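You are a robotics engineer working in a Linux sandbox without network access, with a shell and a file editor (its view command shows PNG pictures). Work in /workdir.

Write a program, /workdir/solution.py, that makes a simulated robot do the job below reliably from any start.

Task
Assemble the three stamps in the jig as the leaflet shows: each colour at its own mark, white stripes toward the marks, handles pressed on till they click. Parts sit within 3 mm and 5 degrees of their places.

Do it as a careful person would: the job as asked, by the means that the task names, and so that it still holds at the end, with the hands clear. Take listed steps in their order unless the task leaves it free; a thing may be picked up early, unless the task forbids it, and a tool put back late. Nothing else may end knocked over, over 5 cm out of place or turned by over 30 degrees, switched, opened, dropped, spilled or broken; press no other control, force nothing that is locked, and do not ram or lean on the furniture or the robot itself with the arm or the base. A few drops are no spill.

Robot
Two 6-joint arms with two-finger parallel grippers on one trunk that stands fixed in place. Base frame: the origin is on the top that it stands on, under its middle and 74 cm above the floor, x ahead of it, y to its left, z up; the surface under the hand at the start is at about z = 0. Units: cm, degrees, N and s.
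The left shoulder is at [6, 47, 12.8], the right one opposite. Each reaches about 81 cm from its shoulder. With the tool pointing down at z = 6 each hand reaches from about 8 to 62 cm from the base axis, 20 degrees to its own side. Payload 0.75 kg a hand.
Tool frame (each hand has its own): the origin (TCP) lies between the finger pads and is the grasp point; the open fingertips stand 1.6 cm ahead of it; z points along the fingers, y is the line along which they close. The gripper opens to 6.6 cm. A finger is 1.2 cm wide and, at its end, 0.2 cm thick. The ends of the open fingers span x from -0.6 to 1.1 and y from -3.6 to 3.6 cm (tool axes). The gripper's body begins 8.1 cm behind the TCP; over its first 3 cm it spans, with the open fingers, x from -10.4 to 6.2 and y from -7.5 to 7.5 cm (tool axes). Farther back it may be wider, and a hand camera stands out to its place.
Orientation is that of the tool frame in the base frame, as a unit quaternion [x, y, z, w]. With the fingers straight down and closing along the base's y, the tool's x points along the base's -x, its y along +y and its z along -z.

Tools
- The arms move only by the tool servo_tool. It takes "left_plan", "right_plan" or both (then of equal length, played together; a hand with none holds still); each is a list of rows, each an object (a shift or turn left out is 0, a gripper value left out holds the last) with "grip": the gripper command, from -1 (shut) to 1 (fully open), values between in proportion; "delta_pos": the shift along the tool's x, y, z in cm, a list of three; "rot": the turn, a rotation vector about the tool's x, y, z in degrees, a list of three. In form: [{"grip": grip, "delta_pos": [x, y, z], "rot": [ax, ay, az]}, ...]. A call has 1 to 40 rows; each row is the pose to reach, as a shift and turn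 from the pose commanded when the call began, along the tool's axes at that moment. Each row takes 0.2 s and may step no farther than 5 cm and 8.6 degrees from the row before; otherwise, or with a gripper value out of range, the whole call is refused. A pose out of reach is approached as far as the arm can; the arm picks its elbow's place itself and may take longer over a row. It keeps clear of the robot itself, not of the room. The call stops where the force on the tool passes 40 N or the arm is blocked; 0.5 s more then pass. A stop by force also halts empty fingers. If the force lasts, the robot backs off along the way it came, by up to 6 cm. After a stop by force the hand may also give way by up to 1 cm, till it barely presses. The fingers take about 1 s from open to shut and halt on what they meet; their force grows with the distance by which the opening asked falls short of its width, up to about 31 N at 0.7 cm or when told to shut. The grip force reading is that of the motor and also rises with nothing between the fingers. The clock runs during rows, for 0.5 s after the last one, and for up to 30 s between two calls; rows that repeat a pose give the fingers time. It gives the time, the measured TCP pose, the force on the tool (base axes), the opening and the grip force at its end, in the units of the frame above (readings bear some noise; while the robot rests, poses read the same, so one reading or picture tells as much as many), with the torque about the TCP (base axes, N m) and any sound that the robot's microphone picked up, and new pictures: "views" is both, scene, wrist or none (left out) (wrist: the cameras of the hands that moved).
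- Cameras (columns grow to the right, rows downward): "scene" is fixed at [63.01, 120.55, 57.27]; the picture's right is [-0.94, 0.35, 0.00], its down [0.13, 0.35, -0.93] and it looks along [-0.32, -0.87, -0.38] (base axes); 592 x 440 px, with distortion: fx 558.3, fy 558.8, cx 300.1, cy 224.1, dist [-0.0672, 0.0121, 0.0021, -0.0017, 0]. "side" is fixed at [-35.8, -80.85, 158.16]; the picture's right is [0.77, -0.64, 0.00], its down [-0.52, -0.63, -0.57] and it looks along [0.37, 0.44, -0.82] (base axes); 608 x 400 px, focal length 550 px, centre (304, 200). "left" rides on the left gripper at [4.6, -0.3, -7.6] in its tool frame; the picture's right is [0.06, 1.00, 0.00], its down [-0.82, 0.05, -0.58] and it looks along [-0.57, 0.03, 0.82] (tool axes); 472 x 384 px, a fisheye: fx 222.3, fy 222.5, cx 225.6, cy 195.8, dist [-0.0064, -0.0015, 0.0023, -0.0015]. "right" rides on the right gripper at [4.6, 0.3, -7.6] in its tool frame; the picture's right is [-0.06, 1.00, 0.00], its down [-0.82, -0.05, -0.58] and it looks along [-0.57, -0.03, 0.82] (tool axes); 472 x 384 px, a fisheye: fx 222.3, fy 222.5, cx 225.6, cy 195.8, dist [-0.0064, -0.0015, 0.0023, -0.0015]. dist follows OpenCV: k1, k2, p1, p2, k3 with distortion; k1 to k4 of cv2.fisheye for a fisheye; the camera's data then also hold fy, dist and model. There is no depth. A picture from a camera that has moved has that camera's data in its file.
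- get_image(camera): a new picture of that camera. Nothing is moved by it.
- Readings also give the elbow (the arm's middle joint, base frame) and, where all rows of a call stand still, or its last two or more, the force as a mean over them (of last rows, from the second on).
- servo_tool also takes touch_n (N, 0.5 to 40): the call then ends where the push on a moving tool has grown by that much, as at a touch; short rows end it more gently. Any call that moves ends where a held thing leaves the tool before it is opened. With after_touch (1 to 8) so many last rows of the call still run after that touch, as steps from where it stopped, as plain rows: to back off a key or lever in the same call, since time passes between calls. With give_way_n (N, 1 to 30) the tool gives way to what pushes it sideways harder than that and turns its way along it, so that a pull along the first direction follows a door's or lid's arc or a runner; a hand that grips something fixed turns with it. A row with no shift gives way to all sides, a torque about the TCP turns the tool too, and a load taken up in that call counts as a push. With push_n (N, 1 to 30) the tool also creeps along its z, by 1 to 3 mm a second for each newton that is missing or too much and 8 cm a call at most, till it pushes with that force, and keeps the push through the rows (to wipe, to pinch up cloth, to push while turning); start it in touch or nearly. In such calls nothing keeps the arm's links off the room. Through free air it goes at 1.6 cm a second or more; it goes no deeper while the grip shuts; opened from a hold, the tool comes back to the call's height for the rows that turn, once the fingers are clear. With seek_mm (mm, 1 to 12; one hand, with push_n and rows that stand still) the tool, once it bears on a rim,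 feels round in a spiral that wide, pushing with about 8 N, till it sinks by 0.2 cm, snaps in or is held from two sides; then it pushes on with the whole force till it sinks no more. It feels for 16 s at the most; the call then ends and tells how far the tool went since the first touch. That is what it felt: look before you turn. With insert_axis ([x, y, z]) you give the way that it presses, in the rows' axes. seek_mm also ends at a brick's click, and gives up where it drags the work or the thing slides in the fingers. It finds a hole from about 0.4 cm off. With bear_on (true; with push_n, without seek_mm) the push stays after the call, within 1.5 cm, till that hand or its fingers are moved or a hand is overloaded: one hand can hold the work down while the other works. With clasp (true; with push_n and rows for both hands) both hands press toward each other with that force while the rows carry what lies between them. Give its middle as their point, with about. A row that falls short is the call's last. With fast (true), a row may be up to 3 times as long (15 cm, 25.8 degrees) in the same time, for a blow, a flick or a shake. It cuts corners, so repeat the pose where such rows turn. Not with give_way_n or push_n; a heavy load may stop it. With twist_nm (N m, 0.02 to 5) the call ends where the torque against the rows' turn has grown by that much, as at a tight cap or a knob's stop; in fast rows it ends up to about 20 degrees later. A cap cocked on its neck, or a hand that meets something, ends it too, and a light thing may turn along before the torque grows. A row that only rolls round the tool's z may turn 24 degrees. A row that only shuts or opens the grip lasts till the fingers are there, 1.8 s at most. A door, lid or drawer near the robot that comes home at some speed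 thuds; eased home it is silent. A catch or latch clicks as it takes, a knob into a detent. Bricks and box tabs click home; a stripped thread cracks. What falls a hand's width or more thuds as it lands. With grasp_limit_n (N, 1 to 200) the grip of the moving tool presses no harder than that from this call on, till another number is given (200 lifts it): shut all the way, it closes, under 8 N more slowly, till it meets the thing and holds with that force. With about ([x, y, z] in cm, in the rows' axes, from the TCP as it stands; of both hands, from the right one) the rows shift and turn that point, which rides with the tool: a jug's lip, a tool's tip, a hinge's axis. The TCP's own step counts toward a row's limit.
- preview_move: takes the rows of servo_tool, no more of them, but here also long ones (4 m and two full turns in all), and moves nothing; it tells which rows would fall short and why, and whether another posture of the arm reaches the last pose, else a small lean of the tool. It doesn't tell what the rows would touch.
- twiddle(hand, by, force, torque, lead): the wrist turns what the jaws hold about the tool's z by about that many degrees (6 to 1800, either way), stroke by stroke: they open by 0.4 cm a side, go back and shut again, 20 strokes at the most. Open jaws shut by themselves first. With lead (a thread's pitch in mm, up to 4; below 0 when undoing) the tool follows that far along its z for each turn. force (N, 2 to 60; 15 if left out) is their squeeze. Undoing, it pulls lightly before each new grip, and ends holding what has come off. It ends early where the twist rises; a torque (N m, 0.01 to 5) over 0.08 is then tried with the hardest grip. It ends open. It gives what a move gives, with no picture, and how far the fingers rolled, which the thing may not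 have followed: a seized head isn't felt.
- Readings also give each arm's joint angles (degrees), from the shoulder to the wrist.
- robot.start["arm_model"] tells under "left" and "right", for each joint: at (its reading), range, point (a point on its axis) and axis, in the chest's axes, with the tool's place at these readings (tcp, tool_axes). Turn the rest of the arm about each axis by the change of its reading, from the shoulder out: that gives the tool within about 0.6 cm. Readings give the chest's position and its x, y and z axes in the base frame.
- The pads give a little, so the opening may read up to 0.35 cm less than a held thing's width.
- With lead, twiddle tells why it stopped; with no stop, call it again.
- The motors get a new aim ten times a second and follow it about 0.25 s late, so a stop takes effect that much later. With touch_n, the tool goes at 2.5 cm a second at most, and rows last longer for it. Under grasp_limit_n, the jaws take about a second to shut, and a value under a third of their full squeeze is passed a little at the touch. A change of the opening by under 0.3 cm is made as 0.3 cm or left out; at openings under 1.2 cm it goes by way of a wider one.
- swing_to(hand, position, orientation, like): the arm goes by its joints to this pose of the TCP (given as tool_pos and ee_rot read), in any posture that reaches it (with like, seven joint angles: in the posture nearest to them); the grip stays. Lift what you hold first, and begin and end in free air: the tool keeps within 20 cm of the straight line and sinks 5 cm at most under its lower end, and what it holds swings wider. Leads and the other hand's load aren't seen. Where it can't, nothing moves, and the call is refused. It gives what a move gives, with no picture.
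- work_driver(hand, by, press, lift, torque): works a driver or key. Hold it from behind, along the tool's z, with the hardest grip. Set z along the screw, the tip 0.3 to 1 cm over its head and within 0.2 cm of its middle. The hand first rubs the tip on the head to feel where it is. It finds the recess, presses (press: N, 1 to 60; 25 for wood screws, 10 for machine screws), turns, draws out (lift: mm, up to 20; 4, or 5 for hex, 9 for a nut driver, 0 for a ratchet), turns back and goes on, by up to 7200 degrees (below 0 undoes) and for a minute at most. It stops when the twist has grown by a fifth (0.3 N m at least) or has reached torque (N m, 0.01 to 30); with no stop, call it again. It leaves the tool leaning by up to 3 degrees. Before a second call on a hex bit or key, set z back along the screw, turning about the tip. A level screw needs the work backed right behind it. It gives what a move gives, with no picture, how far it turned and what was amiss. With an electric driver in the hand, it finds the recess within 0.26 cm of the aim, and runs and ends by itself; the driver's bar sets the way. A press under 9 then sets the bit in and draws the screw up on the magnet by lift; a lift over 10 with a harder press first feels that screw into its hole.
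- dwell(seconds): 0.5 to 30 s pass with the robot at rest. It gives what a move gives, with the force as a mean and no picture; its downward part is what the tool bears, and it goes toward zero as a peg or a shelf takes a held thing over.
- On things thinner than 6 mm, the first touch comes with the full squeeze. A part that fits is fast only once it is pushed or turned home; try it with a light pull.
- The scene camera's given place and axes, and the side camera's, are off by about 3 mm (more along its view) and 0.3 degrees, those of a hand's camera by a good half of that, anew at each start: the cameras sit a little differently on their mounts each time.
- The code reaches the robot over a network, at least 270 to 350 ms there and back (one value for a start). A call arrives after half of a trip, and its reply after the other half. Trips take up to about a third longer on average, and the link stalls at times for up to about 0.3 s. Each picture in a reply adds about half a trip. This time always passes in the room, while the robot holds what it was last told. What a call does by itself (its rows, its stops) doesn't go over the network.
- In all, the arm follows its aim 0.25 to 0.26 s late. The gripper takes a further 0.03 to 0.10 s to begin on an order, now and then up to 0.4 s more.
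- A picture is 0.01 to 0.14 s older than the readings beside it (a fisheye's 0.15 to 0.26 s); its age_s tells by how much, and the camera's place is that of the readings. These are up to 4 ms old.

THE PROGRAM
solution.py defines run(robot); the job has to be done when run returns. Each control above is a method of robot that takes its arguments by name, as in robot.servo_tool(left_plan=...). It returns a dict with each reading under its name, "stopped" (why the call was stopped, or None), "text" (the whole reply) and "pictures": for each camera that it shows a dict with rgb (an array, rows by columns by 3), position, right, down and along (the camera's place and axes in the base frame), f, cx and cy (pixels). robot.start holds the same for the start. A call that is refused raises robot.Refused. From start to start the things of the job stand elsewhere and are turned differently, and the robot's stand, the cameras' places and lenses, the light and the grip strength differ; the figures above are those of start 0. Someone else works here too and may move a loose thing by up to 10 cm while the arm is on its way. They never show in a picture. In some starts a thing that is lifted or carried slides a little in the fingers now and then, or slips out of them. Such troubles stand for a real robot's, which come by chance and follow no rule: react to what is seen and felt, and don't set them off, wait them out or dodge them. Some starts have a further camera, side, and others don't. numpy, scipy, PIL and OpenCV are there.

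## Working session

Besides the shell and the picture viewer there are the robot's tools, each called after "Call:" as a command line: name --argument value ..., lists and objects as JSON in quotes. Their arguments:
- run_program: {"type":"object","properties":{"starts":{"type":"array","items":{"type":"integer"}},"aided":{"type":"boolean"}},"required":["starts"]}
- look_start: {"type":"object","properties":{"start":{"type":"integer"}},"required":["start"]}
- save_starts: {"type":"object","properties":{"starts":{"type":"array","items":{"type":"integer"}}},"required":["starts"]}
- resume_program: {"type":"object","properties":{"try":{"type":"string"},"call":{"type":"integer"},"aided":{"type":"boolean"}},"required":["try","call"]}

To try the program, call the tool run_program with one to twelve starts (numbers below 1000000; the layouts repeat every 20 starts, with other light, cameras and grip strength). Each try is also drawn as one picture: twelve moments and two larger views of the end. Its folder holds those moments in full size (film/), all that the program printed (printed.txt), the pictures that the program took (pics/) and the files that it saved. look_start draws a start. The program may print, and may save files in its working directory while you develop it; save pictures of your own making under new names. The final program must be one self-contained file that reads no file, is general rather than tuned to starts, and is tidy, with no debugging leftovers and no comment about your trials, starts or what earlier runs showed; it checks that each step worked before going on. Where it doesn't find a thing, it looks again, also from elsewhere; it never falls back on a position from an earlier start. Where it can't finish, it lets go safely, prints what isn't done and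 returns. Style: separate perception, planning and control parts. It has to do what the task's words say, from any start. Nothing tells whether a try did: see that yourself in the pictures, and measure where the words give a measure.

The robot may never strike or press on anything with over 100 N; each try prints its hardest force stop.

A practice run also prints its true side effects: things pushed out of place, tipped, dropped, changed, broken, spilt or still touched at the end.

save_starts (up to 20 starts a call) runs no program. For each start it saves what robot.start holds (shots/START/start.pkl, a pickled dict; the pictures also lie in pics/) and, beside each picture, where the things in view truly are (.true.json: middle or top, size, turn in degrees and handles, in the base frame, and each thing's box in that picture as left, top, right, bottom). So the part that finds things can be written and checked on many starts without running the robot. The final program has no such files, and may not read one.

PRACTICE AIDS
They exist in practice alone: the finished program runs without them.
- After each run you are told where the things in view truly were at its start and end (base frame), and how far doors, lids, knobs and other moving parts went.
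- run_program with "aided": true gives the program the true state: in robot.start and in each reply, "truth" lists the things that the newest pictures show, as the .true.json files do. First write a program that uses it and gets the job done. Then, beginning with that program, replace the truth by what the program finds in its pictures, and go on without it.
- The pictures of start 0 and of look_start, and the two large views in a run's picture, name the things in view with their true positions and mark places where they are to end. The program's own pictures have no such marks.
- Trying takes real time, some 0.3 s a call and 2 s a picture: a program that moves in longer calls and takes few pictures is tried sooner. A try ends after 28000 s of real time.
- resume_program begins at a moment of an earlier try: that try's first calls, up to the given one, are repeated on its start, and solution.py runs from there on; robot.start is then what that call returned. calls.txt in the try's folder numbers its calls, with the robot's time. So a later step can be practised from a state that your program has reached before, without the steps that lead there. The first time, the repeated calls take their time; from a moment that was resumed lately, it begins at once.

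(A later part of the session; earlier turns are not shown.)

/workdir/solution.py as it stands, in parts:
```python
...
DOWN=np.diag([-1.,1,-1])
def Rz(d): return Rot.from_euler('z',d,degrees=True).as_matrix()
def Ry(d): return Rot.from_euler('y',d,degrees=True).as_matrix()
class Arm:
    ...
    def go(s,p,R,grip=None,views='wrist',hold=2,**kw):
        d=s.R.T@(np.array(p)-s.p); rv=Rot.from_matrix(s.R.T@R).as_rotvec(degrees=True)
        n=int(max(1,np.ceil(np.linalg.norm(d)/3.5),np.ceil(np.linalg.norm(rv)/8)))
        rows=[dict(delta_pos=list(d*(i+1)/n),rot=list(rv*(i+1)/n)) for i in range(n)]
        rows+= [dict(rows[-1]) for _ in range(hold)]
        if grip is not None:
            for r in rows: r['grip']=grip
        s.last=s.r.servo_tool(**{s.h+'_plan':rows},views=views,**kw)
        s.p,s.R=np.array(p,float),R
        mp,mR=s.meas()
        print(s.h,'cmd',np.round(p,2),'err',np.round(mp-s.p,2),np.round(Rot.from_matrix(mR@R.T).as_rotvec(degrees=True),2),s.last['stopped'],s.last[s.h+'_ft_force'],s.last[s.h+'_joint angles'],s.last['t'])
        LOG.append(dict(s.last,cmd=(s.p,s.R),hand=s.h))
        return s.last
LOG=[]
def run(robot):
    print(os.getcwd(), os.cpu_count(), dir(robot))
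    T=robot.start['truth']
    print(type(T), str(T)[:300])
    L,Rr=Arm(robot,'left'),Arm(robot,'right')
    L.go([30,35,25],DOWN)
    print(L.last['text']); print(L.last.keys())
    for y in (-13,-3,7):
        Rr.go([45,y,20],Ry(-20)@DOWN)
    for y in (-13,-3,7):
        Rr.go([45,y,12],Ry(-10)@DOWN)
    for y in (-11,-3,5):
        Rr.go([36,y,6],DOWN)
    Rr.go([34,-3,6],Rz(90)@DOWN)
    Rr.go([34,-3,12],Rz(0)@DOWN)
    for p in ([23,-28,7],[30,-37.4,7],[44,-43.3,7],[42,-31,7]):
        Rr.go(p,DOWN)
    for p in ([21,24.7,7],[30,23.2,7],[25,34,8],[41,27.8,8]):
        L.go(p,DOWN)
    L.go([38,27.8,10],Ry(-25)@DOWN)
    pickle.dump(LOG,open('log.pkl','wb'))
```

View /workdir/runs/003_start4/film.png

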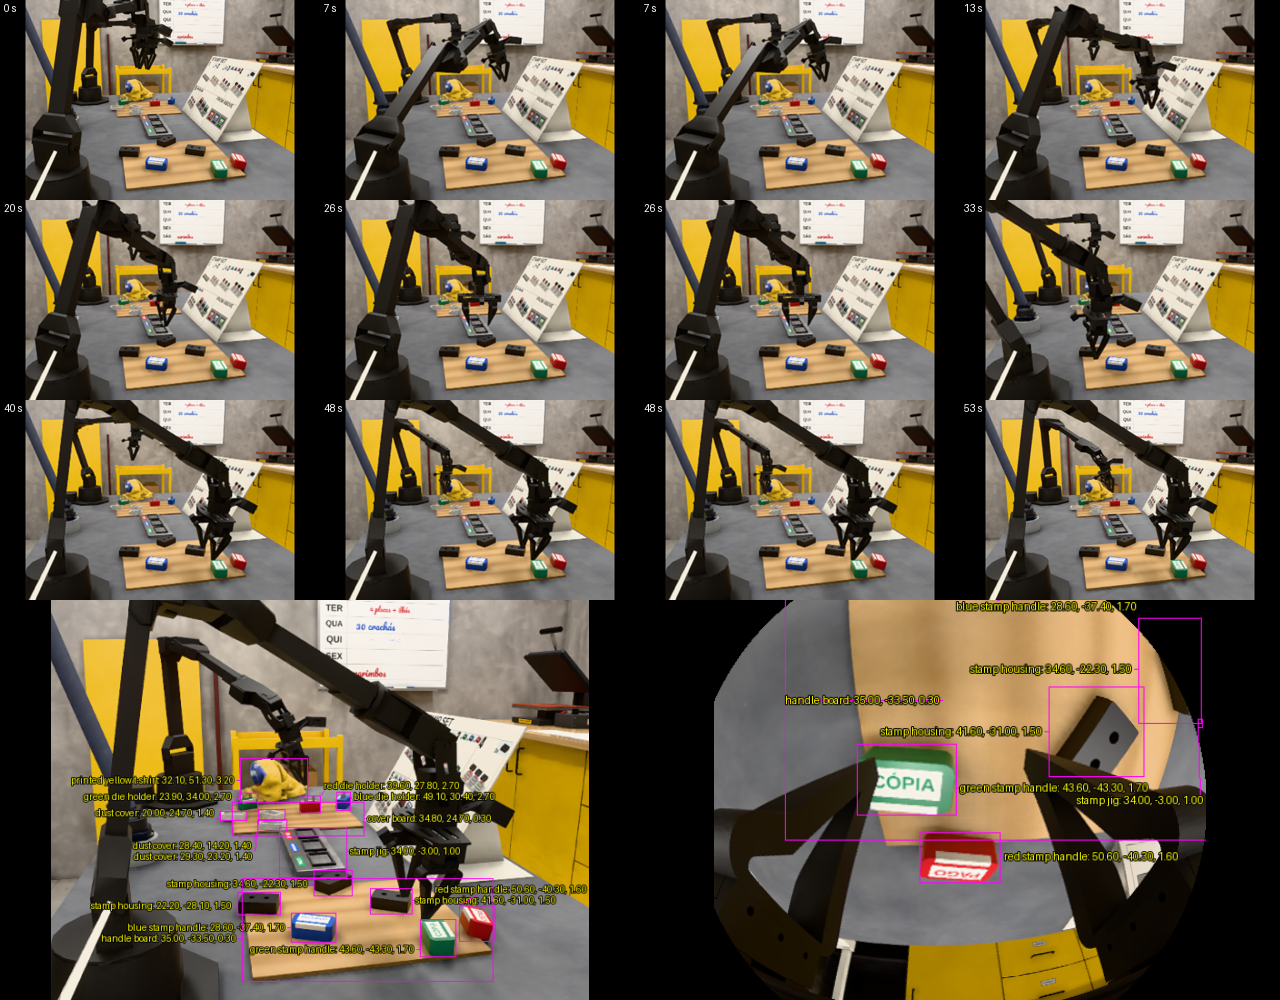

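```bash
cd /workdir; python3 - <<'E'
s=open('solution.py').read()
s=s[:s.index('def run(robot)')].replace("        print(s.h,'cmd'","        if 0: print(s.h,'cmd'")
s+='''
def run(robot):
    jy=[t for t in robot.start['truth'] if t['name']=='stamp jig'][0]['centre'][1]
    L,Rr=Arm(robot,'left'),Arm(robot,'right')
    rng=np.random.default_rng(0)
    Rr.go([30,-35,20],DOWN,views='none')
    for A,sg in ((L,1),(Rr,-1)):
        y=jy+8*sg
        y=y if y*sg>0 else jy+8*sg
        for p,R in (([34,y,20],DOWN),([36,y,14],DOWN),([36,y,9],DOWN),([38,y,6],DOWN),([36,y,8],Rz(40)@DOWN),([34,y,7],Rz(90)@DOWN),([34,y,7],Rz(-40)@DOWN),([34,y,7],Rz(-90)@DOWN),([36,y,8],Ry(15)@DOWN),([34,y,8],Ry(-15)@DOWN),([34,y,5],DOWN)):
            A.go(p,R)
        P=np.array([34,y,5.5])
        if sg==1:
          for ax in range(3):
            e=np.eye(3)[ax]
            for k in list(range(1,9))+list(range(7,-9,-1))+list(range(-7,1)):
                A.go(P+e*0.15*k,DOWN,views='wrist' if k%2==0 else 'none',hold=1)
        for k in range(40):
            A.go(P+rng.normal(size=3)*[.6,.6,.4],Rot.from_rotvec(rng.normal(size=3)*1.5,degrees=True).as_matrix()@DOWN,views='wrist' if k%2==0 else 'none',hold=1)
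        for k in range(3):
            A.go(A.p,A.R,views='none',hold=5)
        A.go([34,y,15],DOWN,views='none')
        A.go([30,35*sg,20],DOWN,views='none')
    pickle.dump(LOG,open('log.pkl','wb'))
'''
open('solution.py','w').write(s)
E
```

```text
(no output)
```

Call:
run_program --starts '[5,0]' --aided true

```text
start 5: the program ran to its end; ended at 327 s after 209 calls; force stops 0; side effects: none; picture: runs/004_start5/film.png
truly, at the start (base frame, cm): dust cover middle [6.1, 22.9, 0.8], turned 53.0 degrees; red die holder middle [30.8, 30.5, 2.7], turned -147.0 degrees; stamp housing middle [22.2, -31.3, 1.5], turned 38.0 degrees; dust cover middle [31.4, 14.3, 1.2], turned 102.0 degrees; blue die holder middle [35.4, 24.3, 2.7], turned 20.0 degrees; stamp housing middle [31.3, -46.5, 1.4], turned -129.0 degrees; dust cover middle [42.5, 25.9, 1.4], turned -169.0 degrees; green die holder middle [19.1, 34.2, 2.5], turned 102.0 degrees; stamp housing middle [30.7, -22.5, 1.5], turned 147.0 degrees; red stamp handle middle [51.0, -35.7, 1.6], turned 47.0 degrees; blue stamp handle middle [22.8, -42.9, 1.7], turned 101.0 degrees; green stamp handle middle [40.7, -40.7, 1.7], turned -23.0 degrees; stamp jig middle [34.0, -3.0, 1.0], turned -90.0 degrees; cover board middle [35.0, 27.5, 0.3], turned -90.0 degrees; handle board middle [35.0, -33.5, 0.3], turned -90.0 degrees; stamp leaflet middle [61.4, -3.4, 13.3], turned -90.0 degrees
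truly, at the end (base frame, cm): dust cover middle [6.1, 22.9, 0.8], turned 53.0 degrees; red die holder middle [30.8, 30.5, 2.7], turned -147.0 degrees; stamp housing middle [22.2, -31.3, 1.5], turned 38.0 degrees; dust cover middle [31.4, 14.3, 1.2], turned 102.0 degrees; blue die holder middle [35.4, 24.3, 2.7], turned 20.0 degrees; stamp housing middle [31.3, -46.5, 1.4], turned -129.0 degrees; dust cover middle [42.5, 25.9, 1.4], turned -169.0 degrees; green die holder middle [19.1, 34.2, 2.5], turned 102.0 degrees; stamp housing middle [30.7, -22.5, 1.5], turned 147.0 degrees; red stamp handle middle [51.0, -35.7, 1.6], turned 47.0 degrees; blue stamp handle middle [22.8, -42.9, 1.7], turned 101.0 degrees; green stamp handle middle [40.7, -40.7, 1.7], turned -23.0 degrees; handle board middle [35.0, -33.5, 0.3], turned -90.0 degrees; cover board middle [35.0, 27.5, 0.3], turned -90.0 degrees; printed yellow t-shirt middle [32.1, 51.3, 3.2], its own corners (two of the hem, then the upper outer ends) [[32.5, 43.4, 0.1], [31.7, 50.6, 0.1], [41.9, 56.2, 0.1], [24.4, 45.8, 0.1]], the middle of its top edge [34.3, 59.7, 0.5], 20% lying open; stamp jig middle [34.0, -3.0, 1.0], turned -90.0 degrees

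start 0: the program ran to its end; ended at 315 s after 209 calls; force stops 0; side effects: none; picture: runs/004_start0/film.png
truly, at the start (base frame, cm): dust cover middle [25.3, 32.7, 1.4], turned -131.0 degrees; red die holder middle [49.5, 40.3, 2.7], turned -143.0 degrees; stamp housing middle [15.6, -21.9, 0.9], turned -144.0 degrees; dust cover middle [39.6, 19.8, 1.3], turned 172.0 degrees; blue die holder middle [38.3, 39.0, 2.7], turned -24.0 degrees; stamp housing middle [43.9, -41.3, 1.5], turned -146.0 degrees; dust cover middle [27.4, 19.9, 1.3], turned 77.0 degrees; green die holder middle [9.2, 26.2, 2.1], turned 50.0 degrees; stamp housing middle [44.2, -15.8, 1.5], turned 73.0 degrees; red stamp handle middle [42.3, -26.8, 1.7], turned 122.0 degrees; blue stamp handle middle [18.2, -29.1, 1.5], turned -158.0 degrees; green stamp handle middle [34.0, -25.7, 1.7], turned -94.0 degrees; stamp jig middle [34.0, 2.0, 1.0], turned -90.0 degrees; stamp leaflet middle [61.0, 2.0, 13.3], turned -90.0 degrees; handle board middle [35.0, -28.5, 0.3], turned -90.0 degrees; cover board middle [35.0, 32.5, 0.3], turned -90.0 degrees
truly, at the end (base frame, cm): dust cover middle [25.3, 32.7, 1.4], turned -131.0 degrees; red die holder middle [49.5, 40.3, 2.7], turned -143.0 degrees; stamp housing middle [15.6, -21.9, 0.9], turned -144.0 degrees; dust cover middle [39.6, 19.8, 1.3], turned 172.0 degrees; blue die holder middle [38.3, 39.0, 2.7], turned -24.0 degrees; stamp housing middle [43.9, -41.3, 1.5], turned -146.0 degrees; dust cover middle [27.4, 19.9, 1.3], turned 77.0 degrees; green die holder middle [9.2, 26.2, 2.1], turned 50.0 degrees; stamp housing middle [44.2, -15.8, 1.5], turned 73.0 degrees; red stamp handle middle [42.3,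 -26.8, 1.7], turned 122.0 degrees; blue stamp handle middle [18.2, -29.1, 1.5], turned -158.0 degrees; green stamp handle middle [34.0, -25.7, 1.7], turned -94.0 degrees; cover board middle [35.0, 32.5, 0.3], turned -90.0 degrees; handle board middle [35.0, -28.5, 0.3], turned -90.0 degrees; printed yellow t-shirt middle [32.1, 56.3, 3.2], its own corners (two of the hem, then the upper outer ends) [[32.5, 48.4, 0.1], [31.7, 55.6, 0.1], [41.9, 61.2, 0.1], [24.4, 50.8, 0.1]], the middle of its top edge [34.3, 64.7, 0.5], 20% lying open; stamp jig middle [34.0, 2.0, 1.0], turned -90.0 degrees
```

```bash
ls /workdir/runs
```

```text
002_start4
003_start4
004_start0
004_start5
```

```bash
cd /workdir; cat > kin.py <<'E'
import numpy as np,pickle
from scipy.spatial.transform import Rotation as Rot
np.set_printoptions(precision=2,suppress=True,linewidth=200)
J6=[0,1,3,4,5,6]
class Kin:
    def __init__(s,m,chest=np.array([0,0,12.8])):
        s.ax=np.array(m['axis'])[J6];s.ax/=np.linalg.norm(s.ax,axis=1)[:,None]
        s.pt=np.array(m['point'])[J6]+chest;s.q0=np.array(m['at'])[J6]
        s.p0=np.array(m['tcp'])+chest;s.R0=Rot.from_matrix(np.array(m['tool_axes']).T).as_matrix()
    def fk(s,q):
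        R=np.eye(3);t=np.zeros(3);A=[];P=[]
        for a,p,d in zip(s.ax,s.pt,np.radians(q-s.q0)):
            A.append(R@a);P.append(R@p+t)
            Rj=Rot.from_rotvec(a*d).as_matrix()
            t=t+R@(p-Rj@p);R=R@Rj
        p=R@s.p0+t;A=np.array(A)
        J=np.vstack([np.cross(A,p-np.array(P)).T,A.T])
        return p,R@s.R0,J
    def ik(s,p,R,q):
        q=np.array(q,float)
        for _ in range(20):
            pp,RR,J=s.fk(q)
            e=np.r_[p-pp,Rot.from_matrix(R@RR.T).as_rotvec()]
            q+=np.degrees(np.linalg.solve(J,e))
            if np.abs(e).max()<1e-6:break
        return q
E
cat > an1.py <<'E'
from kin import *
import sys
s=sys.argv[1]
S=pickle.load(open(f'shots/{s}/start.pkl','rb'));L=pickle.load(open(f'runs/004_start{s}/log.pkl','rb'))
K={h:Kin(S['arm_model'][h]) for h in('left','right')}
prev={}
for i,r in enumerate(L[:int(sys.argv[3])]):
    h=r['hand'];k=K[h];qm=np.array(r[h+'_joint angles'])[J6]
    qc=k.ik(*r['cmd'],qm)
    pm=np.array(r[h+'_tool_pos']);Rm=Rot.from_quat(r[h+'_ee_rot']).as_matrix()
    q2=k.ik(pm,Rm,qm)
    J=k.fk(qm)[2]
    tau=J.T@np.r_[np.array(r[h+'_ft_force'])/100,r[h+'_ft_torque']]
    if h in prev and i>=int(sys.argv[2]): print(i,h[0],'dq',q2-prev[h],'lead',qc-q2,'err',pm-r['cmd'][0],'tau',np.round(tau,1))
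    prev[h]=q2
E
python3 an1.py 5 2 90
```

```text
2 l dq [-1.78  1.92  7.57  0.01 -9.9  -1.56] lead [ 0.06  0.26  0.43 -0.01 -0.28 -0.05] err [ 0.07 -0.01  0.46] tau [-0.4 -2.1 -1.6 -0.1 -0.2  0. ]
3 l dq [ 0.03  0.95  7.8  -0.07 -8.65  0.04] lead [ 0.03  0.44  0.27  0.05 -0.4  -0.1 ] err [0.04 0.02 0.54] tau [-0.2 -2.5 -1.7 -0.  -0.1  0. ]
4 l dq [-1.61  4.35 -1.15 -0.04 -2.38 -1.6 ] lead [-0.13  0.18  0.01  0.1  -0.69 -0.26] err [-0.2   0.12  0.17] tau [0.2 1.2 4.2 0.1 3.3 0. ]
5 l dq [ 1.47 -1.92  1.86  0.01  0.69 41.08] lead [ 0.17 -1.58  0.8   0.09 -0.38  0.42] err [ 0.2   0.04 -1.02] tau [-0.1 -0.7 -4.9 -0.2 -4.1 -0. ]
6 l dq [ 1.93 -2.21  5.72 -0.04 -3.51 52.54] lead [ 0.1  -1.35  0.49  0.11 -0.33 -0.26] err [ 0.09  0.09 -0.94] tau [-0.2 -0.  -3.9  0.  -3.2 -0. ]
7 l dq [  -0.01   -0.21    0.26    0.09   -0.01 -129.98] lead [ 0.1  -1.08  0.15  0.01 -0.21 -0.28] err [ 0.01  0.15 -0.88] tau [-0.5  0.4 -2.7 -0.1 -2.2  0. ]
8 l dq [  0.1   -0.06   0.02  -0.05  -0.06 -50.11] lead [ 0.02 -1.03  0.12  0.02 -0.15 -0.15] err [-0.04  0.1  -0.84] tau [-0.4  0.7 -1.4 -0.1 -1.5 -0. ]
9 l dq [ -6.05   9.11 -18.91  11.19  18.39  83.36] lead [-0.2  -0.05  0.37  0.35 -0.28 -0.04] err [-0.03 -0.06  0.12] tau [ 1.   1.7  4.8 -0.2  3.6 -0. ]
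10 l dq [ 11.27 -14.26  27.37 -25.5  -28.13  17.  ] lead [-0.06 -1.41  0.47 -0.09 -0.3  -0.1 ] err [-0.06 -0.04 -1.  ] tau [ 0.4 -0.3 -4.3 -0.2 -2.9  0. ]
11 l dq [ -5.15   4.89  -5.9   14.15   6.08 -10.51] lead [-0.07  0.42 -0.53  0.23  0.4  -0.03] err [-0.03  0.07  0.1 ] tau [-0.2  0.9  4.1 -0.2  2.7 -0. ]
12 l dq [ 0.02  0.01 -0.83 -0.07  0.91 -0.19] lead [-0.23  0.25 -0.45  0.3   0.39  0.02] err [-0.12 -0.01  0.  ] tau [-0.2  1.   4.1 -0.2  2.6 -0. ]
13 l dq [-0.21  0.03 -0.29  0.07  0.17  0.12] lead [-0.17  0.4  -0.46  0.23  0.35 -0.23] err [-0.09  0.01  0.12] tau [ 0.1  1.5  4.4 -0.1  2.7  0. ]
14 l dq [-0.02  0.17 -0.21  0.    0.05 -0.02] lead [-0.29  0.4  -0.55  0.23  0.44 -0.36] err [-0.19 -0.04  0.08] tau [ 0.4  1.1  4.1  0.   2.6 -0. ]
15 l dq [-0.13  0.25 -0.63  0.    0.37 -0.02] lead [-0.3   0.32 -0.24  0.23  0.2  -0.48] err [-0.16 -0.1   0.17] tau [ 0.2  0.8  3.6 -0.   2.4  0. ]
16 l dq [-0.21  0.11 -0.13  0.    0.02 -0.21] lead [-0.23  0.39 -0.42  0.23  0.31 -0.41] err [-0.13 -0.03  0.14] tau [ 0.2  1.3  4.2 -0.1  2.7 -0.1]
17 l dq [-0.2   0.12 -0.37  0.    0.25 -0.2 ] lead [-0.17  0.45 -0.35  0.23  0.2  -0.35] err [-0.09  0.    0.22] tau [ 0.1  1.   4.  -0.   2.6  0. ]
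18 l dq [-0.13  0.06 -0.11  0.    0.05 -0.13] lead [-0.18  0.56 -0.56  0.23  0.29 -0.36] err [-0.13  0.04  0.22] tau [ 0.2  1.5  4.4 -0.   2.7 -0. ]
19 l dq [-0.21  0.29 -0.45  0.    0.16 -0.21] lead [-0.11  0.45 -0.43  0.23  0.26 -0.28] err [-0.05  0.04  0.19] tau [0.1 0.6 3.9 0.  2.7 0. ]
20 l dq [-0.03  0.1  -0.16  0.1   0.12 -0.06] lead [ 0.07  0.17  0.05  0.13  0.   -0.08] err [0.11 0.02 0.18] tau [ 0.1  0.6  2.8 -0.1  1.9 -0. ]
21 l dq [ 0.    0.01  0.01 -0.   -0.02  0.11] lead [ 0.2  -0.01  0.35  0.13 -0.12 -0.06] err [0.26 0.02 0.17] tau [-0.1 -0.9 -0.9 -0.1 -0.3 -0. ]
22 l dq [ 0.06 -0.    0.08 -0.07  0.01  0.08] lead [ 0.28 -0.18  0.58  0.2  -0.27  0.  ] err [0.36 0.04 0.13] tau [-0.2 -1.4 -2.1 -0.2 -0.9 -0.1]
23 l dq [ 0.34 -0.06  0.35  0.03 -0.13  0.34] lead [ 0.08 -0.29  0.54  0.17 -0.28 -0.2 ] err [ 0.18 -0.04  0.01] tau [ 0.1 -1.4 -2.8 -0.  -1.4  0. ]
24 l dq [ 0.03  0.08  0.24 -0.04 -0.06  0.04] lead [ 0.19 -0.55  0.61  0.2  -0.35 -0.09] err [ 0.26  0.04 -0.18] tau [-0.5 -1.3 -3.  -0.2 -1.7 -0. ]
25 l dq [ 0.15 -0.03  0.73  0.06 -0.38  0.14] lead [ 0.18 -0.69  0.18  0.14 -0.09 -0.09] err [ 0.15  0.14 -0.52] tau [-0.5 -0.6 -3.5 -0.3 -2.3 -0.1]
26 l dq [ 0.16 -0.01  0.22  0.03 -0.05  0.15] lead [ 0.16 -0.85  0.26  0.1  -0.17 -0.1 ] err [ 0.12  0.13 -0.62] tau [-0.  -0.1 -3.7 -0.1 -2.8 -0. ]
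27 l dq [ 0.2  -0.06  0.38 -0.06 -0.23  0.22] lead [ 0.09 -0.97  0.18  0.17 -0.07 -0.18] err [ 0.08  0.13 -0.76] tau [-0.1 -0.4 -4.1 -0.1 -2.9 -0. ]
28 l dq [ 0.08 -0.09  0.25  0.   -0.17  0.08] lead [ 0.16 -1.05  0.23  0.16 -0.04 -0.12] err [ 0.14  0.14 -0.81] tau [-0.4 -0.1 -4.  -0.2 -2.9  0. ]
29 l dq [ 0.18  0.03  0.24 -0.03 -0.01  0.19] lead [ 0.12 -1.24  0.28  0.19 -0.15 -0.17] err [ 0.1   0.16 -0.95] tau [-0.2  0.  -3.6 -0.1 -2.7 -0.1]
30 l dq [ 0.16 -0.11  0.21  0.   -0.1   0.16] lead [ 0.1  -1.3   0.36  0.19 -0.17 -0.18] err [ 0.1   0.13 -0.96] tau [-0.3 -0.5 -4.7 -0.2 -3.3 -0. ]
31 l dq [ 0.16 -0.22  0.43  0.   -0.21  0.16] lead [ 0.09 -1.25  0.22  0.19 -0.09 -0.2 ] err [ 0.07  0.15 -0.98] tau [-0.6 -0.1 -4.6 -0.3 -3.5 -0. ]
32 l dq [ 0.13 -0.01 -0.15  0.    0.16  0.12] lead [ 0.11 -1.4   0.66  0.19 -0.37 -0.18] err [ 0.14  0.07 -0.9 ] tau [-0.4  0.  -4.5 -0.2 -3.6  0. ]
33 l dq [ 0.16 -0.21  0.56  0.   -0.35  0.16] lead [ 0.1  -1.35  0.38  0.18 -0.15 -0.19] err [ 0.1   0.11 -0.99] tau [-0.1 -0.4 -4.8 -0.1 -3.5 -0. ]
34 l dq [ 0.16 -0.06  0.05  0.    0.01  0.16] lead [ 0.08 -1.45  0.62  0.18 -0.28 -0.21] err [ 0.12  0.05 -0.96] tau [-0.2 -0.1 -4.5 -0.1 -3.4 -0. ]
35 l dq [ 0.11 -0.21  0.47  0.   -0.26  0.11] lead [ 0.11 -1.4   0.43  0.18 -0.14 -0.17] err [ 0.12  0.1  -1.01] tau [-0.3 -0.2 -4.4 -0.2 -3.2 -0.1]
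36 l dq [-0.   -0.01 -0.02  0.    0.03 -0.  ] lead [-0.03 -1.23  0.16  0.18 -0.05 -0.32] err [-0.03  0.1  -0.99] tau [ 0.2  0.  -4.1  0.1 -3.   0. ]
37 l dq [-0.   -0.02 -0.02  0.    0.04 -0.  ] lead [-0.18 -1.05 -0.1   0.18  0.03 -0.46] err [-0.18  0.1  -0.96] tau [-0.1  1.5 -0.8 -0.1 -1.3  0. ]
38 l dq [-0.03 -0.03 -0.08  0.06  0.01 -0.17] lead [-0.29 -0.86 -0.3   0.11  0.14 -0.44] err [-0.3   0.07 -0.9 ] tau [-0.1  2.1  1.1 -0.  -0.2  0. ]
39 l dq [-0.23 -0.08 -0.31  0.03  0.13 -0.24] lead [-0.2  -0.62 -0.28  0.09  0.14 -0.34] err [-0.22  0.07 -0.68] tau [0.5 2.3 2.5 0.2 0.8 0. ]
40 l dq [-0.12  0.03 -0.4   0.03  0.11 -0.13] lead [-0.22 -0.48 -0.18  0.06  0.15 -0.35] err [-0.2  -0.01 -0.51] tau [ 0.4  2.   2.9  0.1  1.2 -0. ]
41 l dq [-0.2   0.   -0.26 -0.04  0.1  -0.19] lead [-0.16 -0.32 -0.2   0.1   0.17 -0.31] err [-0.14  0.01 -0.38] tau [ 0.3  1.9  3.2  0.1  1.4 -0. ]
42 l dq [-0.06 -0.04 -0.03 -0.    0.07 -0.06] lead [-0.25 -0.11 -0.47  0.1   0.23 -0.39] err [-0.25  0.04 -0.33] tau [ 0.   1.4  3.1 -0.   1.7 -0. ]
43 l dq [-0.23 -0.   -0.62 -0.    0.21 -0.23] lead [-0.16  0.06 -0.15  0.1   0.15 -0.31] err [-0.1  -0.05 -0.02] tau [ 0.4  1.3  3.9  0.1  2.3 -0. ]
44 l dq [-0.    0.03 -0.05  0.    0.02 -0.  ] lead [-0.26 -0.22  0.35  0.1  -0.06 -0.4 ] err [-0.09 -0.21 -0.02] tau [-0.2 -1.2 -1.4 -0.1 -0.5  0. ]
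45 l dq [-0.1   0.05  0.37  0.   -0.01 -0.1 ] lead [-0.25 -0.52  0.42  0.1  -0.24 -0.39] err [-0.12 -0.15 -0.25] tau [-0.  -0.9 -2.8 -0.  -1.6  0. ]
46 l dq [-0.23 -0.03  0.48  0.03 -0.29 -0.24] lead [-0.11 -0.74  0.38  0.07 -0.15 -0.25] err [-0.04 -0.08 -0.46] tau [-0.2 -0.4 -3.1 -0.1 -2.  -0. ]
47 l dq [-0.1  -0.02  0.21  0.03 -0.02 -0.11] lead [-0.11 -0.96  0.61  0.04 -0.31 -0.24] err [-0.03 -0.11 -0.54] tau [ 0.  -0.9 -3.5  0.  -2.2  0. ]
48 l dq [-0.02 -0.06  0.64 -0.03 -0.32 -0.01] lead [-0.19 -1.15  0.4   0.07 -0.17 -0.32] err [-0.12 -0.07 -0.8 ] tau [ 0.3 -0.4 -4.3  0.1 -3.   0. ]
49 l dq [-0.04 -0.03  0.34 -0.04 -0.06 -0.02] lead [-0.25 -1.36  0.49  0.11 -0.3  -0.4 ] err [-0.17 -0.07 -0.94] tau [ 0.5 -0.  -4.3  0.2 -3.2  0. ]
50 l dq [-0.07 -0.07  0.24 -0.   -0.17 -0.07] lead [-0.28 -1.54  0.68  0.11 -0.31 -0.42] err [-0.15 -0.14 -1.  ] tau [-0.2 -0.2 -4.5 -0.1 -3.3  0. ]
51 l dq [-0.14 -0.3   0.41 -0.   -0.11 -0.14] lead [-0.23 -1.48  0.69  0.11 -0.38 -0.38] err [-0.12 -0.11 -0.94] tau [ 0.4 -0.  -4.7  0.2 -3.5  0. ]
52 l dq [-0.01 -0.04  0.   -0.    0.03 -0.01] lead [-0.12 -1.2   0.26  0.11 -0.23 -0.27] err [-0.12  0.05 -0.91] tau [ 0.4  1.5 -0.9  0.1 -1.3  0. ]
53 l dq [ 0.02 -0.11  0.15 -0.03 -0.2   0.03] lead [-0.05 -0.85 -0.31  0.14  0.14 -0.21] err [-0.12  0.19 -0.89] tau [ 0.2  1.1 -0.9 -0.  -1.2 -0. ]
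54 l dq [-0.02 -0.02 -0.22  0.04 -0.01 -0.03] lead [ 0.07 -0.58 -0.52  0.11  0.33 -0.08] err [-0.05  0.24 -0.76] tau [-0.2  1.9  1.9 -0.1  0.5 -0. ]
55 l dq [-0.03  0.05 -0.46  0.07  0.31  0.06] lead [ 0.19 -0.39 -0.49  0.04  0.21 -0.05] err [ 0.02  0.29 -0.58] tau [-0.1  2.2  2.9 -0.1  1.1  0. ]
56 l dq [ 0.12 -0.02 -0.46 -0.06  0.17  0.14] lead [ 0.16 -0.11 -0.46  0.1   0.23 -0.1 ] err [ 0.05  0.24 -0.33] tau [-0.2  1.9  3.3 -0.1  1.6  0. ]
57 l dq [ 0.08  0.01 -0.61  0.04  0.35  0.18] lead [ 0.18  0.13 -0.29  0.07  0.06 -0.18] err [ 0.09  0.19 -0.03] tau [-0.4  1.5  4.  -0.2  2.3 -0. ]
58 l dq [ 0.03  0.01 -0.2  -0.03  0.03 -0.08] lead [ 0.25  0.37 -0.53  0.1   0.22 -0.01] err [0.13 0.26 0.06] tau [ 0.1  1.3  4.1  0.   2.5 -0. ]
59 l dq [ 0.17  0.25 -0.53 -0.03  0.11  0.18] lead [ 0.17  0.37 -0.45  0.13  0.3  -0.1 ] err [0.12 0.17 0.1 ] tau [ 0.3  1.1  4.2  0.1  2.7 -0.1]
60 l dq [ 0.08  0.14 -0.21 -0.    0.07  0.19] lead [ 0.19  0.48 -0.69  0.13  0.43 -0.19] err [0.1  0.23 0.08] tau [-0.4  1.   4.1 -0.1  2.7  0. ]
61 l dq [ 0.03  0.26 -0.55  0.07  0.2   0.01] lead [ 0.26  0.48 -0.59  0.07  0.43 -0.11] err [0.16 0.21 0.13] tau [-0.2  1.   4.1 -0.1  2.7  0. ]
62 l dq [ 0.13  0.26 -0.38 -0.    0.12  0.01] lead [ 0.22  0.48 -0.67  0.07  0.51 -0.03] err [0.13 0.2  0.09] tau [ 0.   1.3  4.3 -0.   2.7 -0. ]
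63 l dq [ 0.15  0.29 -0.67 -0.    0.38  0.15] lead [ 0.16  0.45 -0.46  0.07  0.32 -0.08] err [0.11 0.14 0.17] tau [-0.3  1.6  4.4 -0.1  2.7 -0. ]
64 l dq [ 0.07  0.25 -0.39 -0.    0.14  0.07] lead [ 0.19  0.46 -0.53  0.07  0.39 -0.06] err [0.12 0.16 0.14] tau [-0.1  1.5  4.5 -0.1  2.7 -0. ]
65 l dq [ 0.14  0.4  -0.65 -0.07  0.35  0.15] lead [ 0.14  0.32 -0.35  0.13  0.25 -0.12] err [0.12 0.13 0.11] tau [-0.4  1.4  4.1 -0.2  2.5 -0. ]
66 l dq [ 0.05  0.12 -0.28 -0.    0.15  0.05] lead [ 0.18  0.46 -0.54  0.13  0.3  -0.08] err [0.12 0.2  0.14] tau [-0.1  1.2  4.4 -0.1  2.8 -0. ]
67 l dq [ 0.13  0.4  -0.71 -0.    0.31  0.12] lead [ 0.15  0.33 -0.3   0.13  0.2  -0.12] err [0.13 0.13 0.14] tau [-0.1  1.1  4.1 -0.1  2.7 -0. ]
68 l dq [ 0.01  0.02 -0.02 -0.   -0.    0.01] lead [ 0.05  0.04  0.19  0.13 -0.01 -0.21] err [ 0.13 -0.03  0.13] tau [-0.4 -0.6  0.6 -0.1  0.8 -0. ]
69 l dq [-0.01  0.02  0.09  0.04  0.05 -0.02] lead [-0.03 -0.25  0.58  0.1  -0.27 -0.29] err [ 0.09 -0.13  0.07] tau [ 0.4 -1.6 -2.6  0.1 -1.3  0. ]
70 l dq [ 0.03 -0.04  0.47 -0.03 -0.17  0.03] lead [-0.15 -0.47  0.58  0.13 -0.3  -0.41] err [-0.01 -0.15 -0.13] tau [ 0.4 -1.  -2.4  0.2 -1.3 -0. ]
71 l dq [-0.04  0.02  0.62  0.07 -0.32 -0.17] lead [-0.21 -0.75  0.42  0.06 -0.18 -0.34] err [-0.11 -0.13 -0.46] tau [ 0.3 -0.9 -3.6  0.1 -2.4 -0. ]
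72 l dq [-0.02  0.01  0.24  0.03 -0.09 -0.03] lead [-0.27 -1.03  0.64  0.03 -0.28 -0.4 ] err [-0.15 -0.2  -0.59] tau [ 0.3 -1.3 -4.1  0.1 -2.5  0. ]
73 l dq [-0.1  -0.09  0.84 -0.03 -0.5  -0.09] lead [-0.27 -1.2   0.26  0.06  0.02 -0.4 ] err [-0.2  -0.1  -0.93] tau [ 0.2  0.2 -3.2  0.  -2.6  0. ]
74 l dq [-0.15 -0.06  0.5  -0.03 -0.18 -0.14] lead [-0.22 -1.39  0.21  0.09 -0.   -0.36] err [-0.18 -0.02 -1.12] tau [ 0.  -0.2 -4.9  0.  -3.7 -0. ]
75 l dq [-0.12 -0.24  0.37 -0.   -0.13 -0.12] lead [-0.19 -1.4   0.29  0.09 -0.07 -0.33] err [-0.15 -0.02 -1.09] tau [ 0.3 -0.2 -4.7  0.1 -3.5  0. ]
76 l dq [-0.04 -0.24  0.06  0.03 -0.08 -0.05] lead [-0.15 -1.26  0.1   0.06  0.24 -0.28] err [-0.11 -0.03 -1.06] tau [-0.1  0.6 -3.5 -0.  -3.2 -0. ]
77 l dq [-0.03 -0.03 -0.   -0.    0.04 -0.03] lead [-0.12 -1.32 -0.03  0.06  0.43 -0.25] err [-0.09 -0.01 -1.18] tau [-0.   1.3 -2.2 -0.  -2.6  0. ]
78 l dq [ 0.02 -0.14 -0.03 -0.03  0.42  0.03] lead [-0.14 -1.27 -0.15  0.1   0.24 -0.28] err [-0.16  0.08 -1.19] tau [ 0.1  2.  -0.6  0.1 -1.6  0. ]
79 l dq [ 0.   -0.12  0.07 -0.07  0.14  0.02] lead [-0.14 -1.24 -0.36  0.16  0.33 -0.3 ] err [-0.18  0.15 -1.27] tau [ 0.3  2.4 -0.1  0.1 -1.3  0. ]
80 l dq [ 0.    0.   -0.14  0.03  0.3  -0.01] lead [-0.14 -1.33 -0.36  0.13  0.26 -0.29] err [-0.21  0.17 -1.35] tau [-0.   2.6  0.6  0.  -1.  -0. ]
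81 l dq [-0.03 -0.09 -0.08 -0.    0.17 -0.03] lead [-0.11 -1.33 -0.43  0.13  0.32 -0.26] err [-0.19  0.19 -1.38] tau [-0.3  3.1  0.6 -0.2 -1.2  0. ]
82 l dq [-0.01 -0.08 -0.15  0.1   0.3  -0.04] lead [-0.1  -1.33 -0.42  0.03  0.26 -0.22] err [-0.22  0.19 -1.38] tau [ 0.2  2.9  1.   0.1 -0.8  0. ]
83 l dq [-0.02 -0.09 -0.11 -0.03  0.04 -0.01] lead [-0.08 -1.33 -0.46  0.06  0.46 -0.22] err [-0.17  0.16 -1.4 ] tau [ 0.2  2.7  1.3  0.  -0.5 -0. ]
84 l dq [ 0.04 -0.   -0.15  0.    0.16  0.16] lead [-0.13 -1.24 -0.16  0.06  0.07 -0.37] err [-0.19  0.12 -1.17] tau [ 0.   1.7 -1.  -0.  -1.6  0. ]
85 l dq [ 0.03 -0.04  0.   -0.1  -0.03  0.06] lead [-0.16 -1.12 -0.02  0.16 -0.14 -0.44] err [-0.18  0.11 -0.99] tau [ 0.3  1.4 -1.3  0.1 -1.6 -0. ]
86 l dq [-0.05  0.03 -0.14  0.06  0.01 -0.06] lead [-0.11 -1.06  0.26  0.09 -0.38 -0.37] err [-0.13  0.07 -0.8 ] tau [ 0.1  0.3 -2.   0.  -1.6  0. ]
87 l dq [-0.03 -0.13  0.17  0.03 -0.29 -0.04] lead [-0.09 -0.84  0.23  0.06 -0.32 -0.33] err [-0.1   0.05 -0.62] tau [ 0.1 -0.2 -3.1  0.  -2.2 -0. ]
88 l dq [-0.02 -0.06  0.17  0.03 -0.36 -0.02] lead [-0.07 -0.69  0.21  0.03 -0.19 -0.31] err [-0.07  0.01 -0.5 ] tau [-0.2 -0.7 -3.3 -0.1 -2.1  0. ]
89 l dq [-0.01 -0.06  0.11  0.03 -0.3  -0.02] lead [-0.06 -0.53  0.24 -0.   -0.12 -0.29] err [-0.04 -0.04 -0.35] tau [ 0.6 -0.5 -2.4  0.2 -1.6 -0. ]
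```

```bash
cd /workdir; cat > dump.py <<'E'
import pickle,sys,cv2,numpy as np
L=pickle.load(open(sys.argv[1],'rb'));sc=float(sys.argv[2]);x0,y0,x1,y1=map(int,sys.argv[3:7]);cols=int(sys.argv[7])
ims=[]
for i in sys.argv[8:]:
    r=L[int(i)];im=r['pictures'][r['hand']]['rgb'][:,:,::-1]
    ims.append(cv2.resize(im[y0:y1,x0:x1][::-1,::-1],None,fx=sc,fy=sc,interpolation=cv2.INTER_CUBIC))
while len(ims)%cols: ims.append(ims[0]*0)
cv2.imwrite('v/a.png',np.vstack([np.hstack(ims[i:i+cols]) for i in range(0,len(ims),cols)]))
E
python3 dump.py runs/004_start5/log.pkl 3 60 10 400 200 1 4 6 11; cp v/a.png v/b.png;  python3 dump.py runs/004_start0/log.pkl 1.3 0 0 472 260 3 1 2 3 4 6 11 
```

```text
(no output)
```

View /workdir/v/b.png

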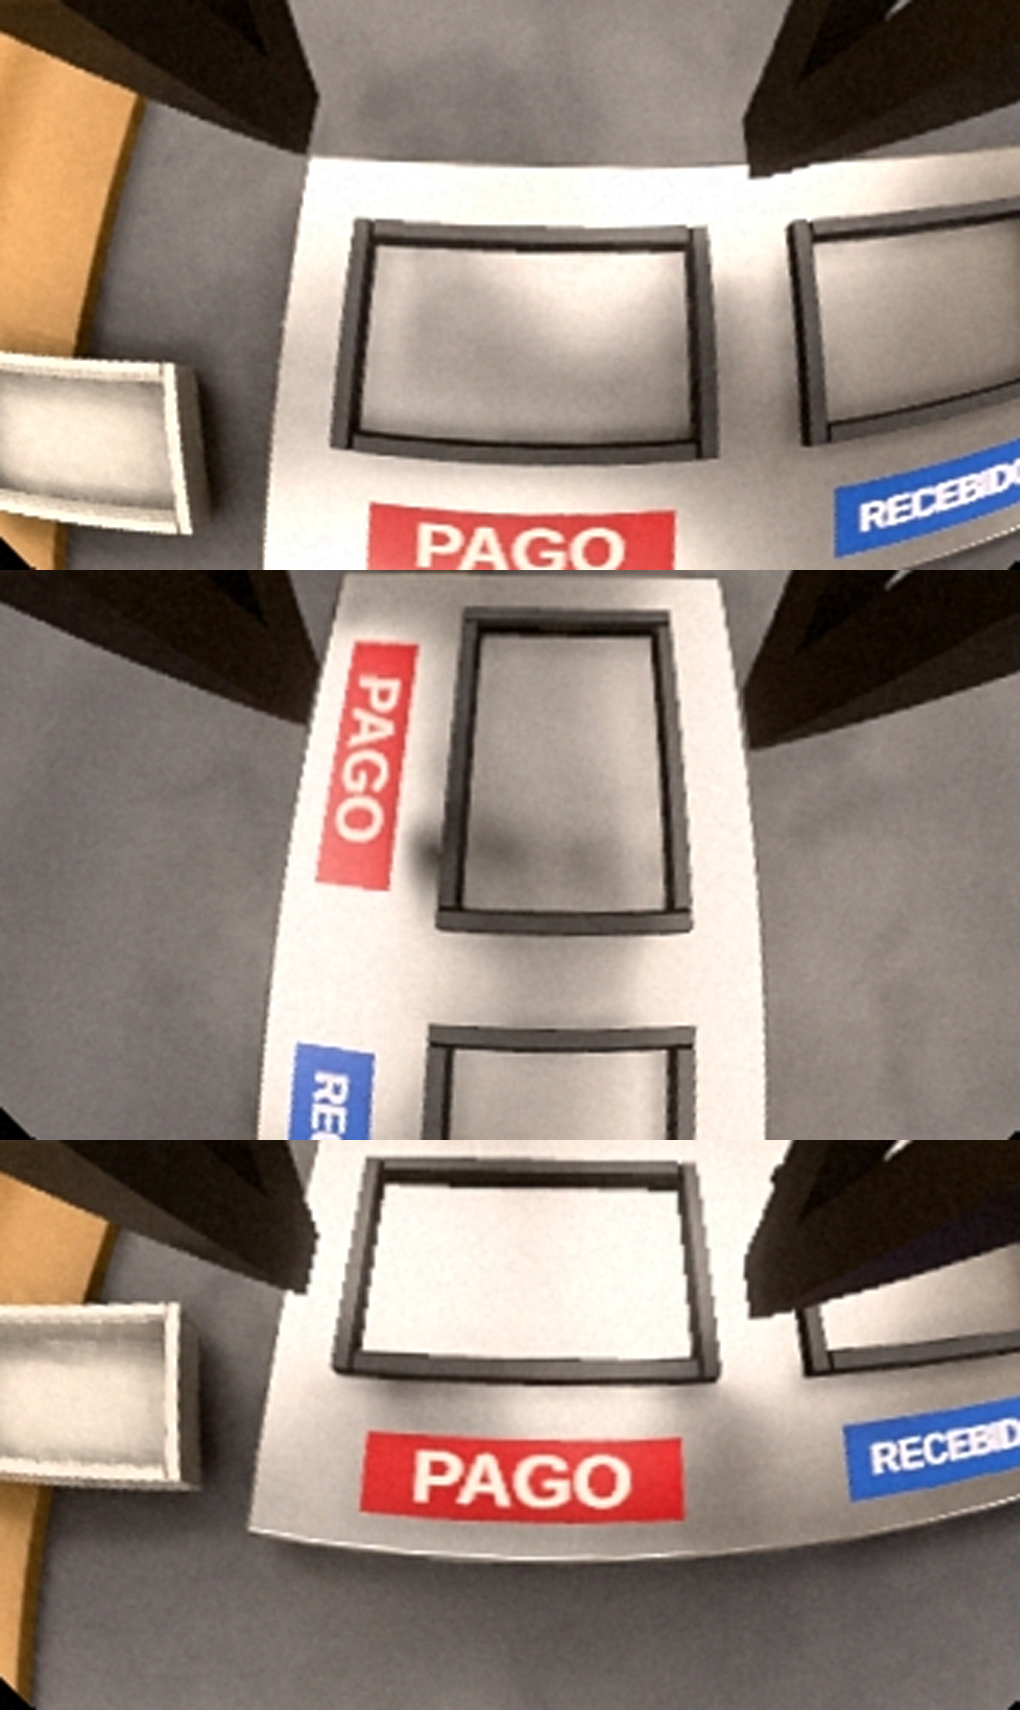

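View /workdir/v/a.png

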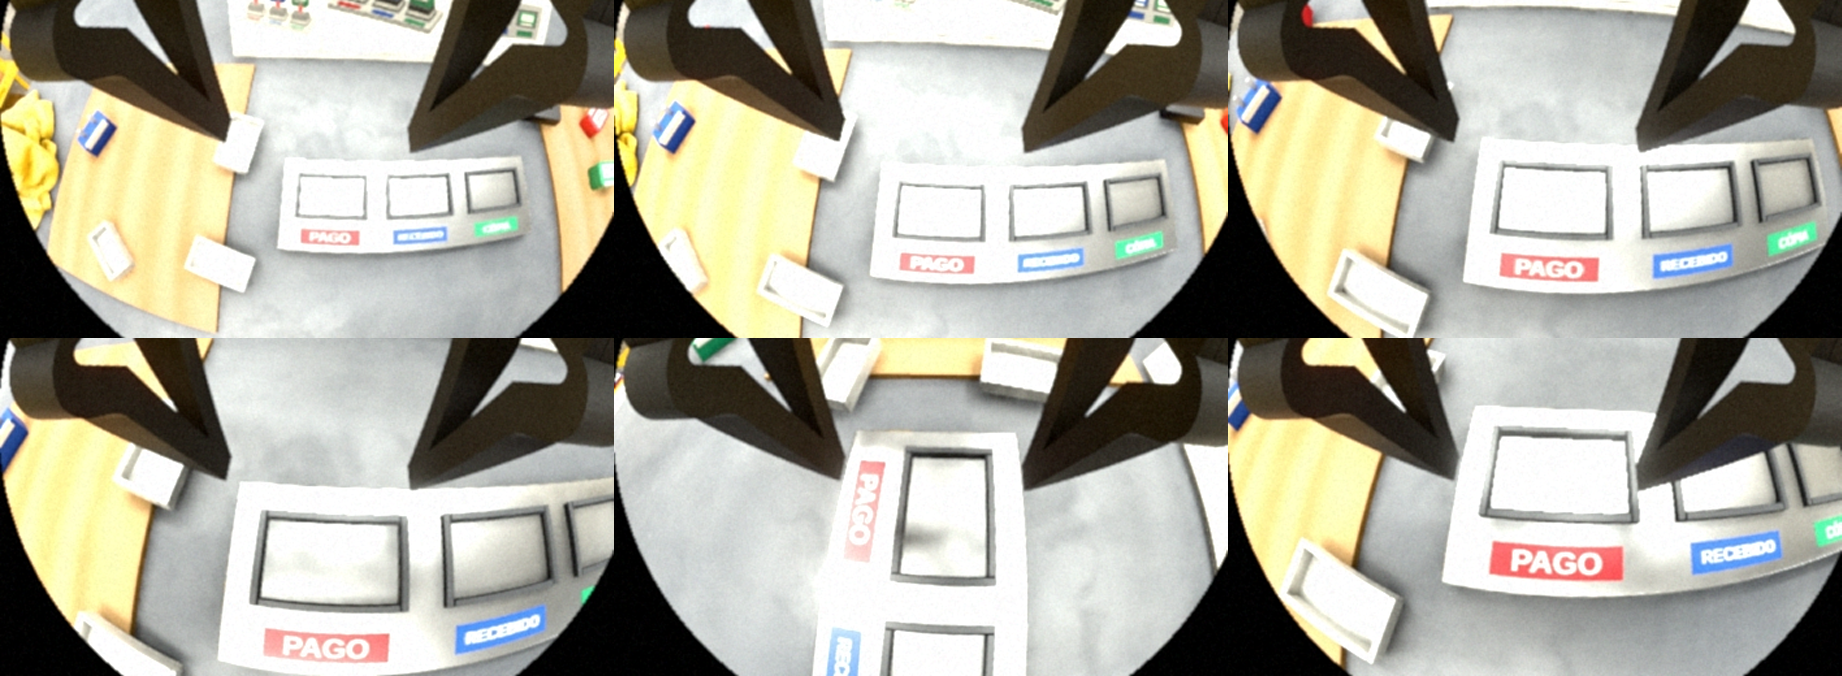

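```bash
mkdir -p /workdir/src; cd /workdir; cat > src/a_geom.py <<'E'
import itertools
from dataclasses import dataclass, field

import cv2
import numpy as np
from scipy import ndimage
from scipy.spatial.transform import Rotation

# ---------------------------------------------------------------- geometry
# Poses are 4 x 4 matrices, lengths are in cm.


def pose(position=(0, 0, 0), rotation=None):
    result = np.eye(4)
    result[:3, 3] = position
    if rotation is not None:
        result[:3, :3] = rotation
    return result


def turn(vector):
    """Rotation matrix of a rotation vector in degrees."""
    return cv2.Rodrigues(np.radians(np.asarray(vector, float)))[0]


def turn_vector(rotation):
    return Rotation.from_matrix(rotation[:3, :3]).as_rotvec(degrees=True)


def flat(x, y, z, yaw=0.0):
    return pose((x, y, z), turn((0, 0, yaw)))


def inverse(T):
    return pose(-T[:3, :3].T @ T[:3, 3], T[:3, :3].T)


def apply(T, points):
    return np.asarray(points, float) @ T[:3, :3].T + T[:3, 3]


def step(vector):
    """Pose of a shift (cm) and a rotation vector (degrees)."""
    return pose(vector[:3], turn(vector[3:6]))


def difference(start, end):
    """The step from one pose to another, in the axes of the first."""
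    between = inverse(start) @ end
    return np.r_[between[:3, 3], turn_vector(between)]


def yaw_of(T):
    return np.degrees(np.arctan2(T[1, 0] - T[0, 1], T[0, 0] + T[1, 1]))


def tilt_of(T):
    return np.degrees(np.arccos(np.clip(T[2, 2], -1, 1)))


def wrap(angle):
    return (angle + 180) % 360 - 180


def unit(vectors):
    vectors = np.asarray(vectors, float)
    return vectors / np.maximum(np.linalg.norm(vectors, axis=-1, keepdims=True), 1e-9)


def norm(vector):
    return float(np.linalg.norm(vector))

E
cat > vis0.py <<'E'
exec(open('/workdir/src/a_geom.py').read())
import pickle
np.set_printoptions(precision=2,suppress=True,linewidth=200)
class View:
    def __init__(s,pic):
        s.rgb=pic['rgb'];s.image=s.rgb.astype(np.float32)
        s.f=np.array([pic['f'],pic.get('fy',pic['f'])]);s.c=np.array([pic['cx'],pic['cy']]);s.k=np.array(pic['dist'])
        s.pose=pose(pic['position'],Rotation.from_matrix(np.array([pic['right'],pic['down'],pic['along']]).T).as_matrix())
    def project(s,P):
        r=np.maximum(np.hypot(P[...,0],P[...,1]),1e-9);t=np.arctan2(r,P[...,2]);t2=t*t;k=s.k
        d=t*(1+t2*(k[0]+t2*(k[1]+t2*(k[2]+t2*k[3]))))
        return P[...,:2]*(d/r)[...,None]*s.f+s.c
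    def rays(s,uv):
        m=(np.asarray(uv,float)-s.c)/s.f;d=np.maximum(np.linalg.norm(m,axis=-1),1e-9);t=d.copy();k=s.k
        for _ in range(4):
            t2=t*t;t=d/(1+t2*(k[0]+t2*(k[1]+t2*(k[2]+t2*k[3]))))
        return np.concatenate([m*(np.sin(t)/d)[...,None],np.cos(t)[...,None]],-1)
    def sample(s,uv):
        uv=uv.astype(np.float32);sh=uv.shape[:-1];uv=uv.reshape(sh[0],-1,2)
        return cv2.remap(s.image,uv[...,0],uv[...,1],cv2.INTER_LINEAR).reshape(*sh,3)
    def top(s,T,xs,ys,z):
        X,Y=np.meshgrid(xs,ys,indexing='ij');P=np.stack([X,Y,np.full_like(X,z)],-1)
        return s.sample(s.project(apply(T,P)))
E
python3 - <<'E'
exec(open('/workdir/vis0.py').read())
L=pickle.load(open('runs/004_start5/log.pkl','rb'))
ims=[]
for i in (2,3,6,11):
    v=View(L[i]['pictures']['left'])
    im=v.top(inverse(v.pose),np.arange(41,27,-0.04),np.arange(14,-18,-0.04),1.3)
    ims.append(im[:,:,::-1])
cv2.imwrite('v/a.png',np.vstack([np.hstack(ims[:2]),np.hstack(ims[2:])]))
im=L[3]['pictures']['left']['rgb'];m=im.max(2)>25
ys,xs=np.nonzero(m[:200]);print(np.hypot(xs-225.6,ys-195.8).max(), np.hypot(xs-236,ys-192).max())
E
```

```text
247.72605837900866 255.0019607767752[ WARN:0@1.277] global loadsave.cpp:1063 imwrite_ Unsupported depth image for selected encoder is fallbacked to CV_8U.
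```

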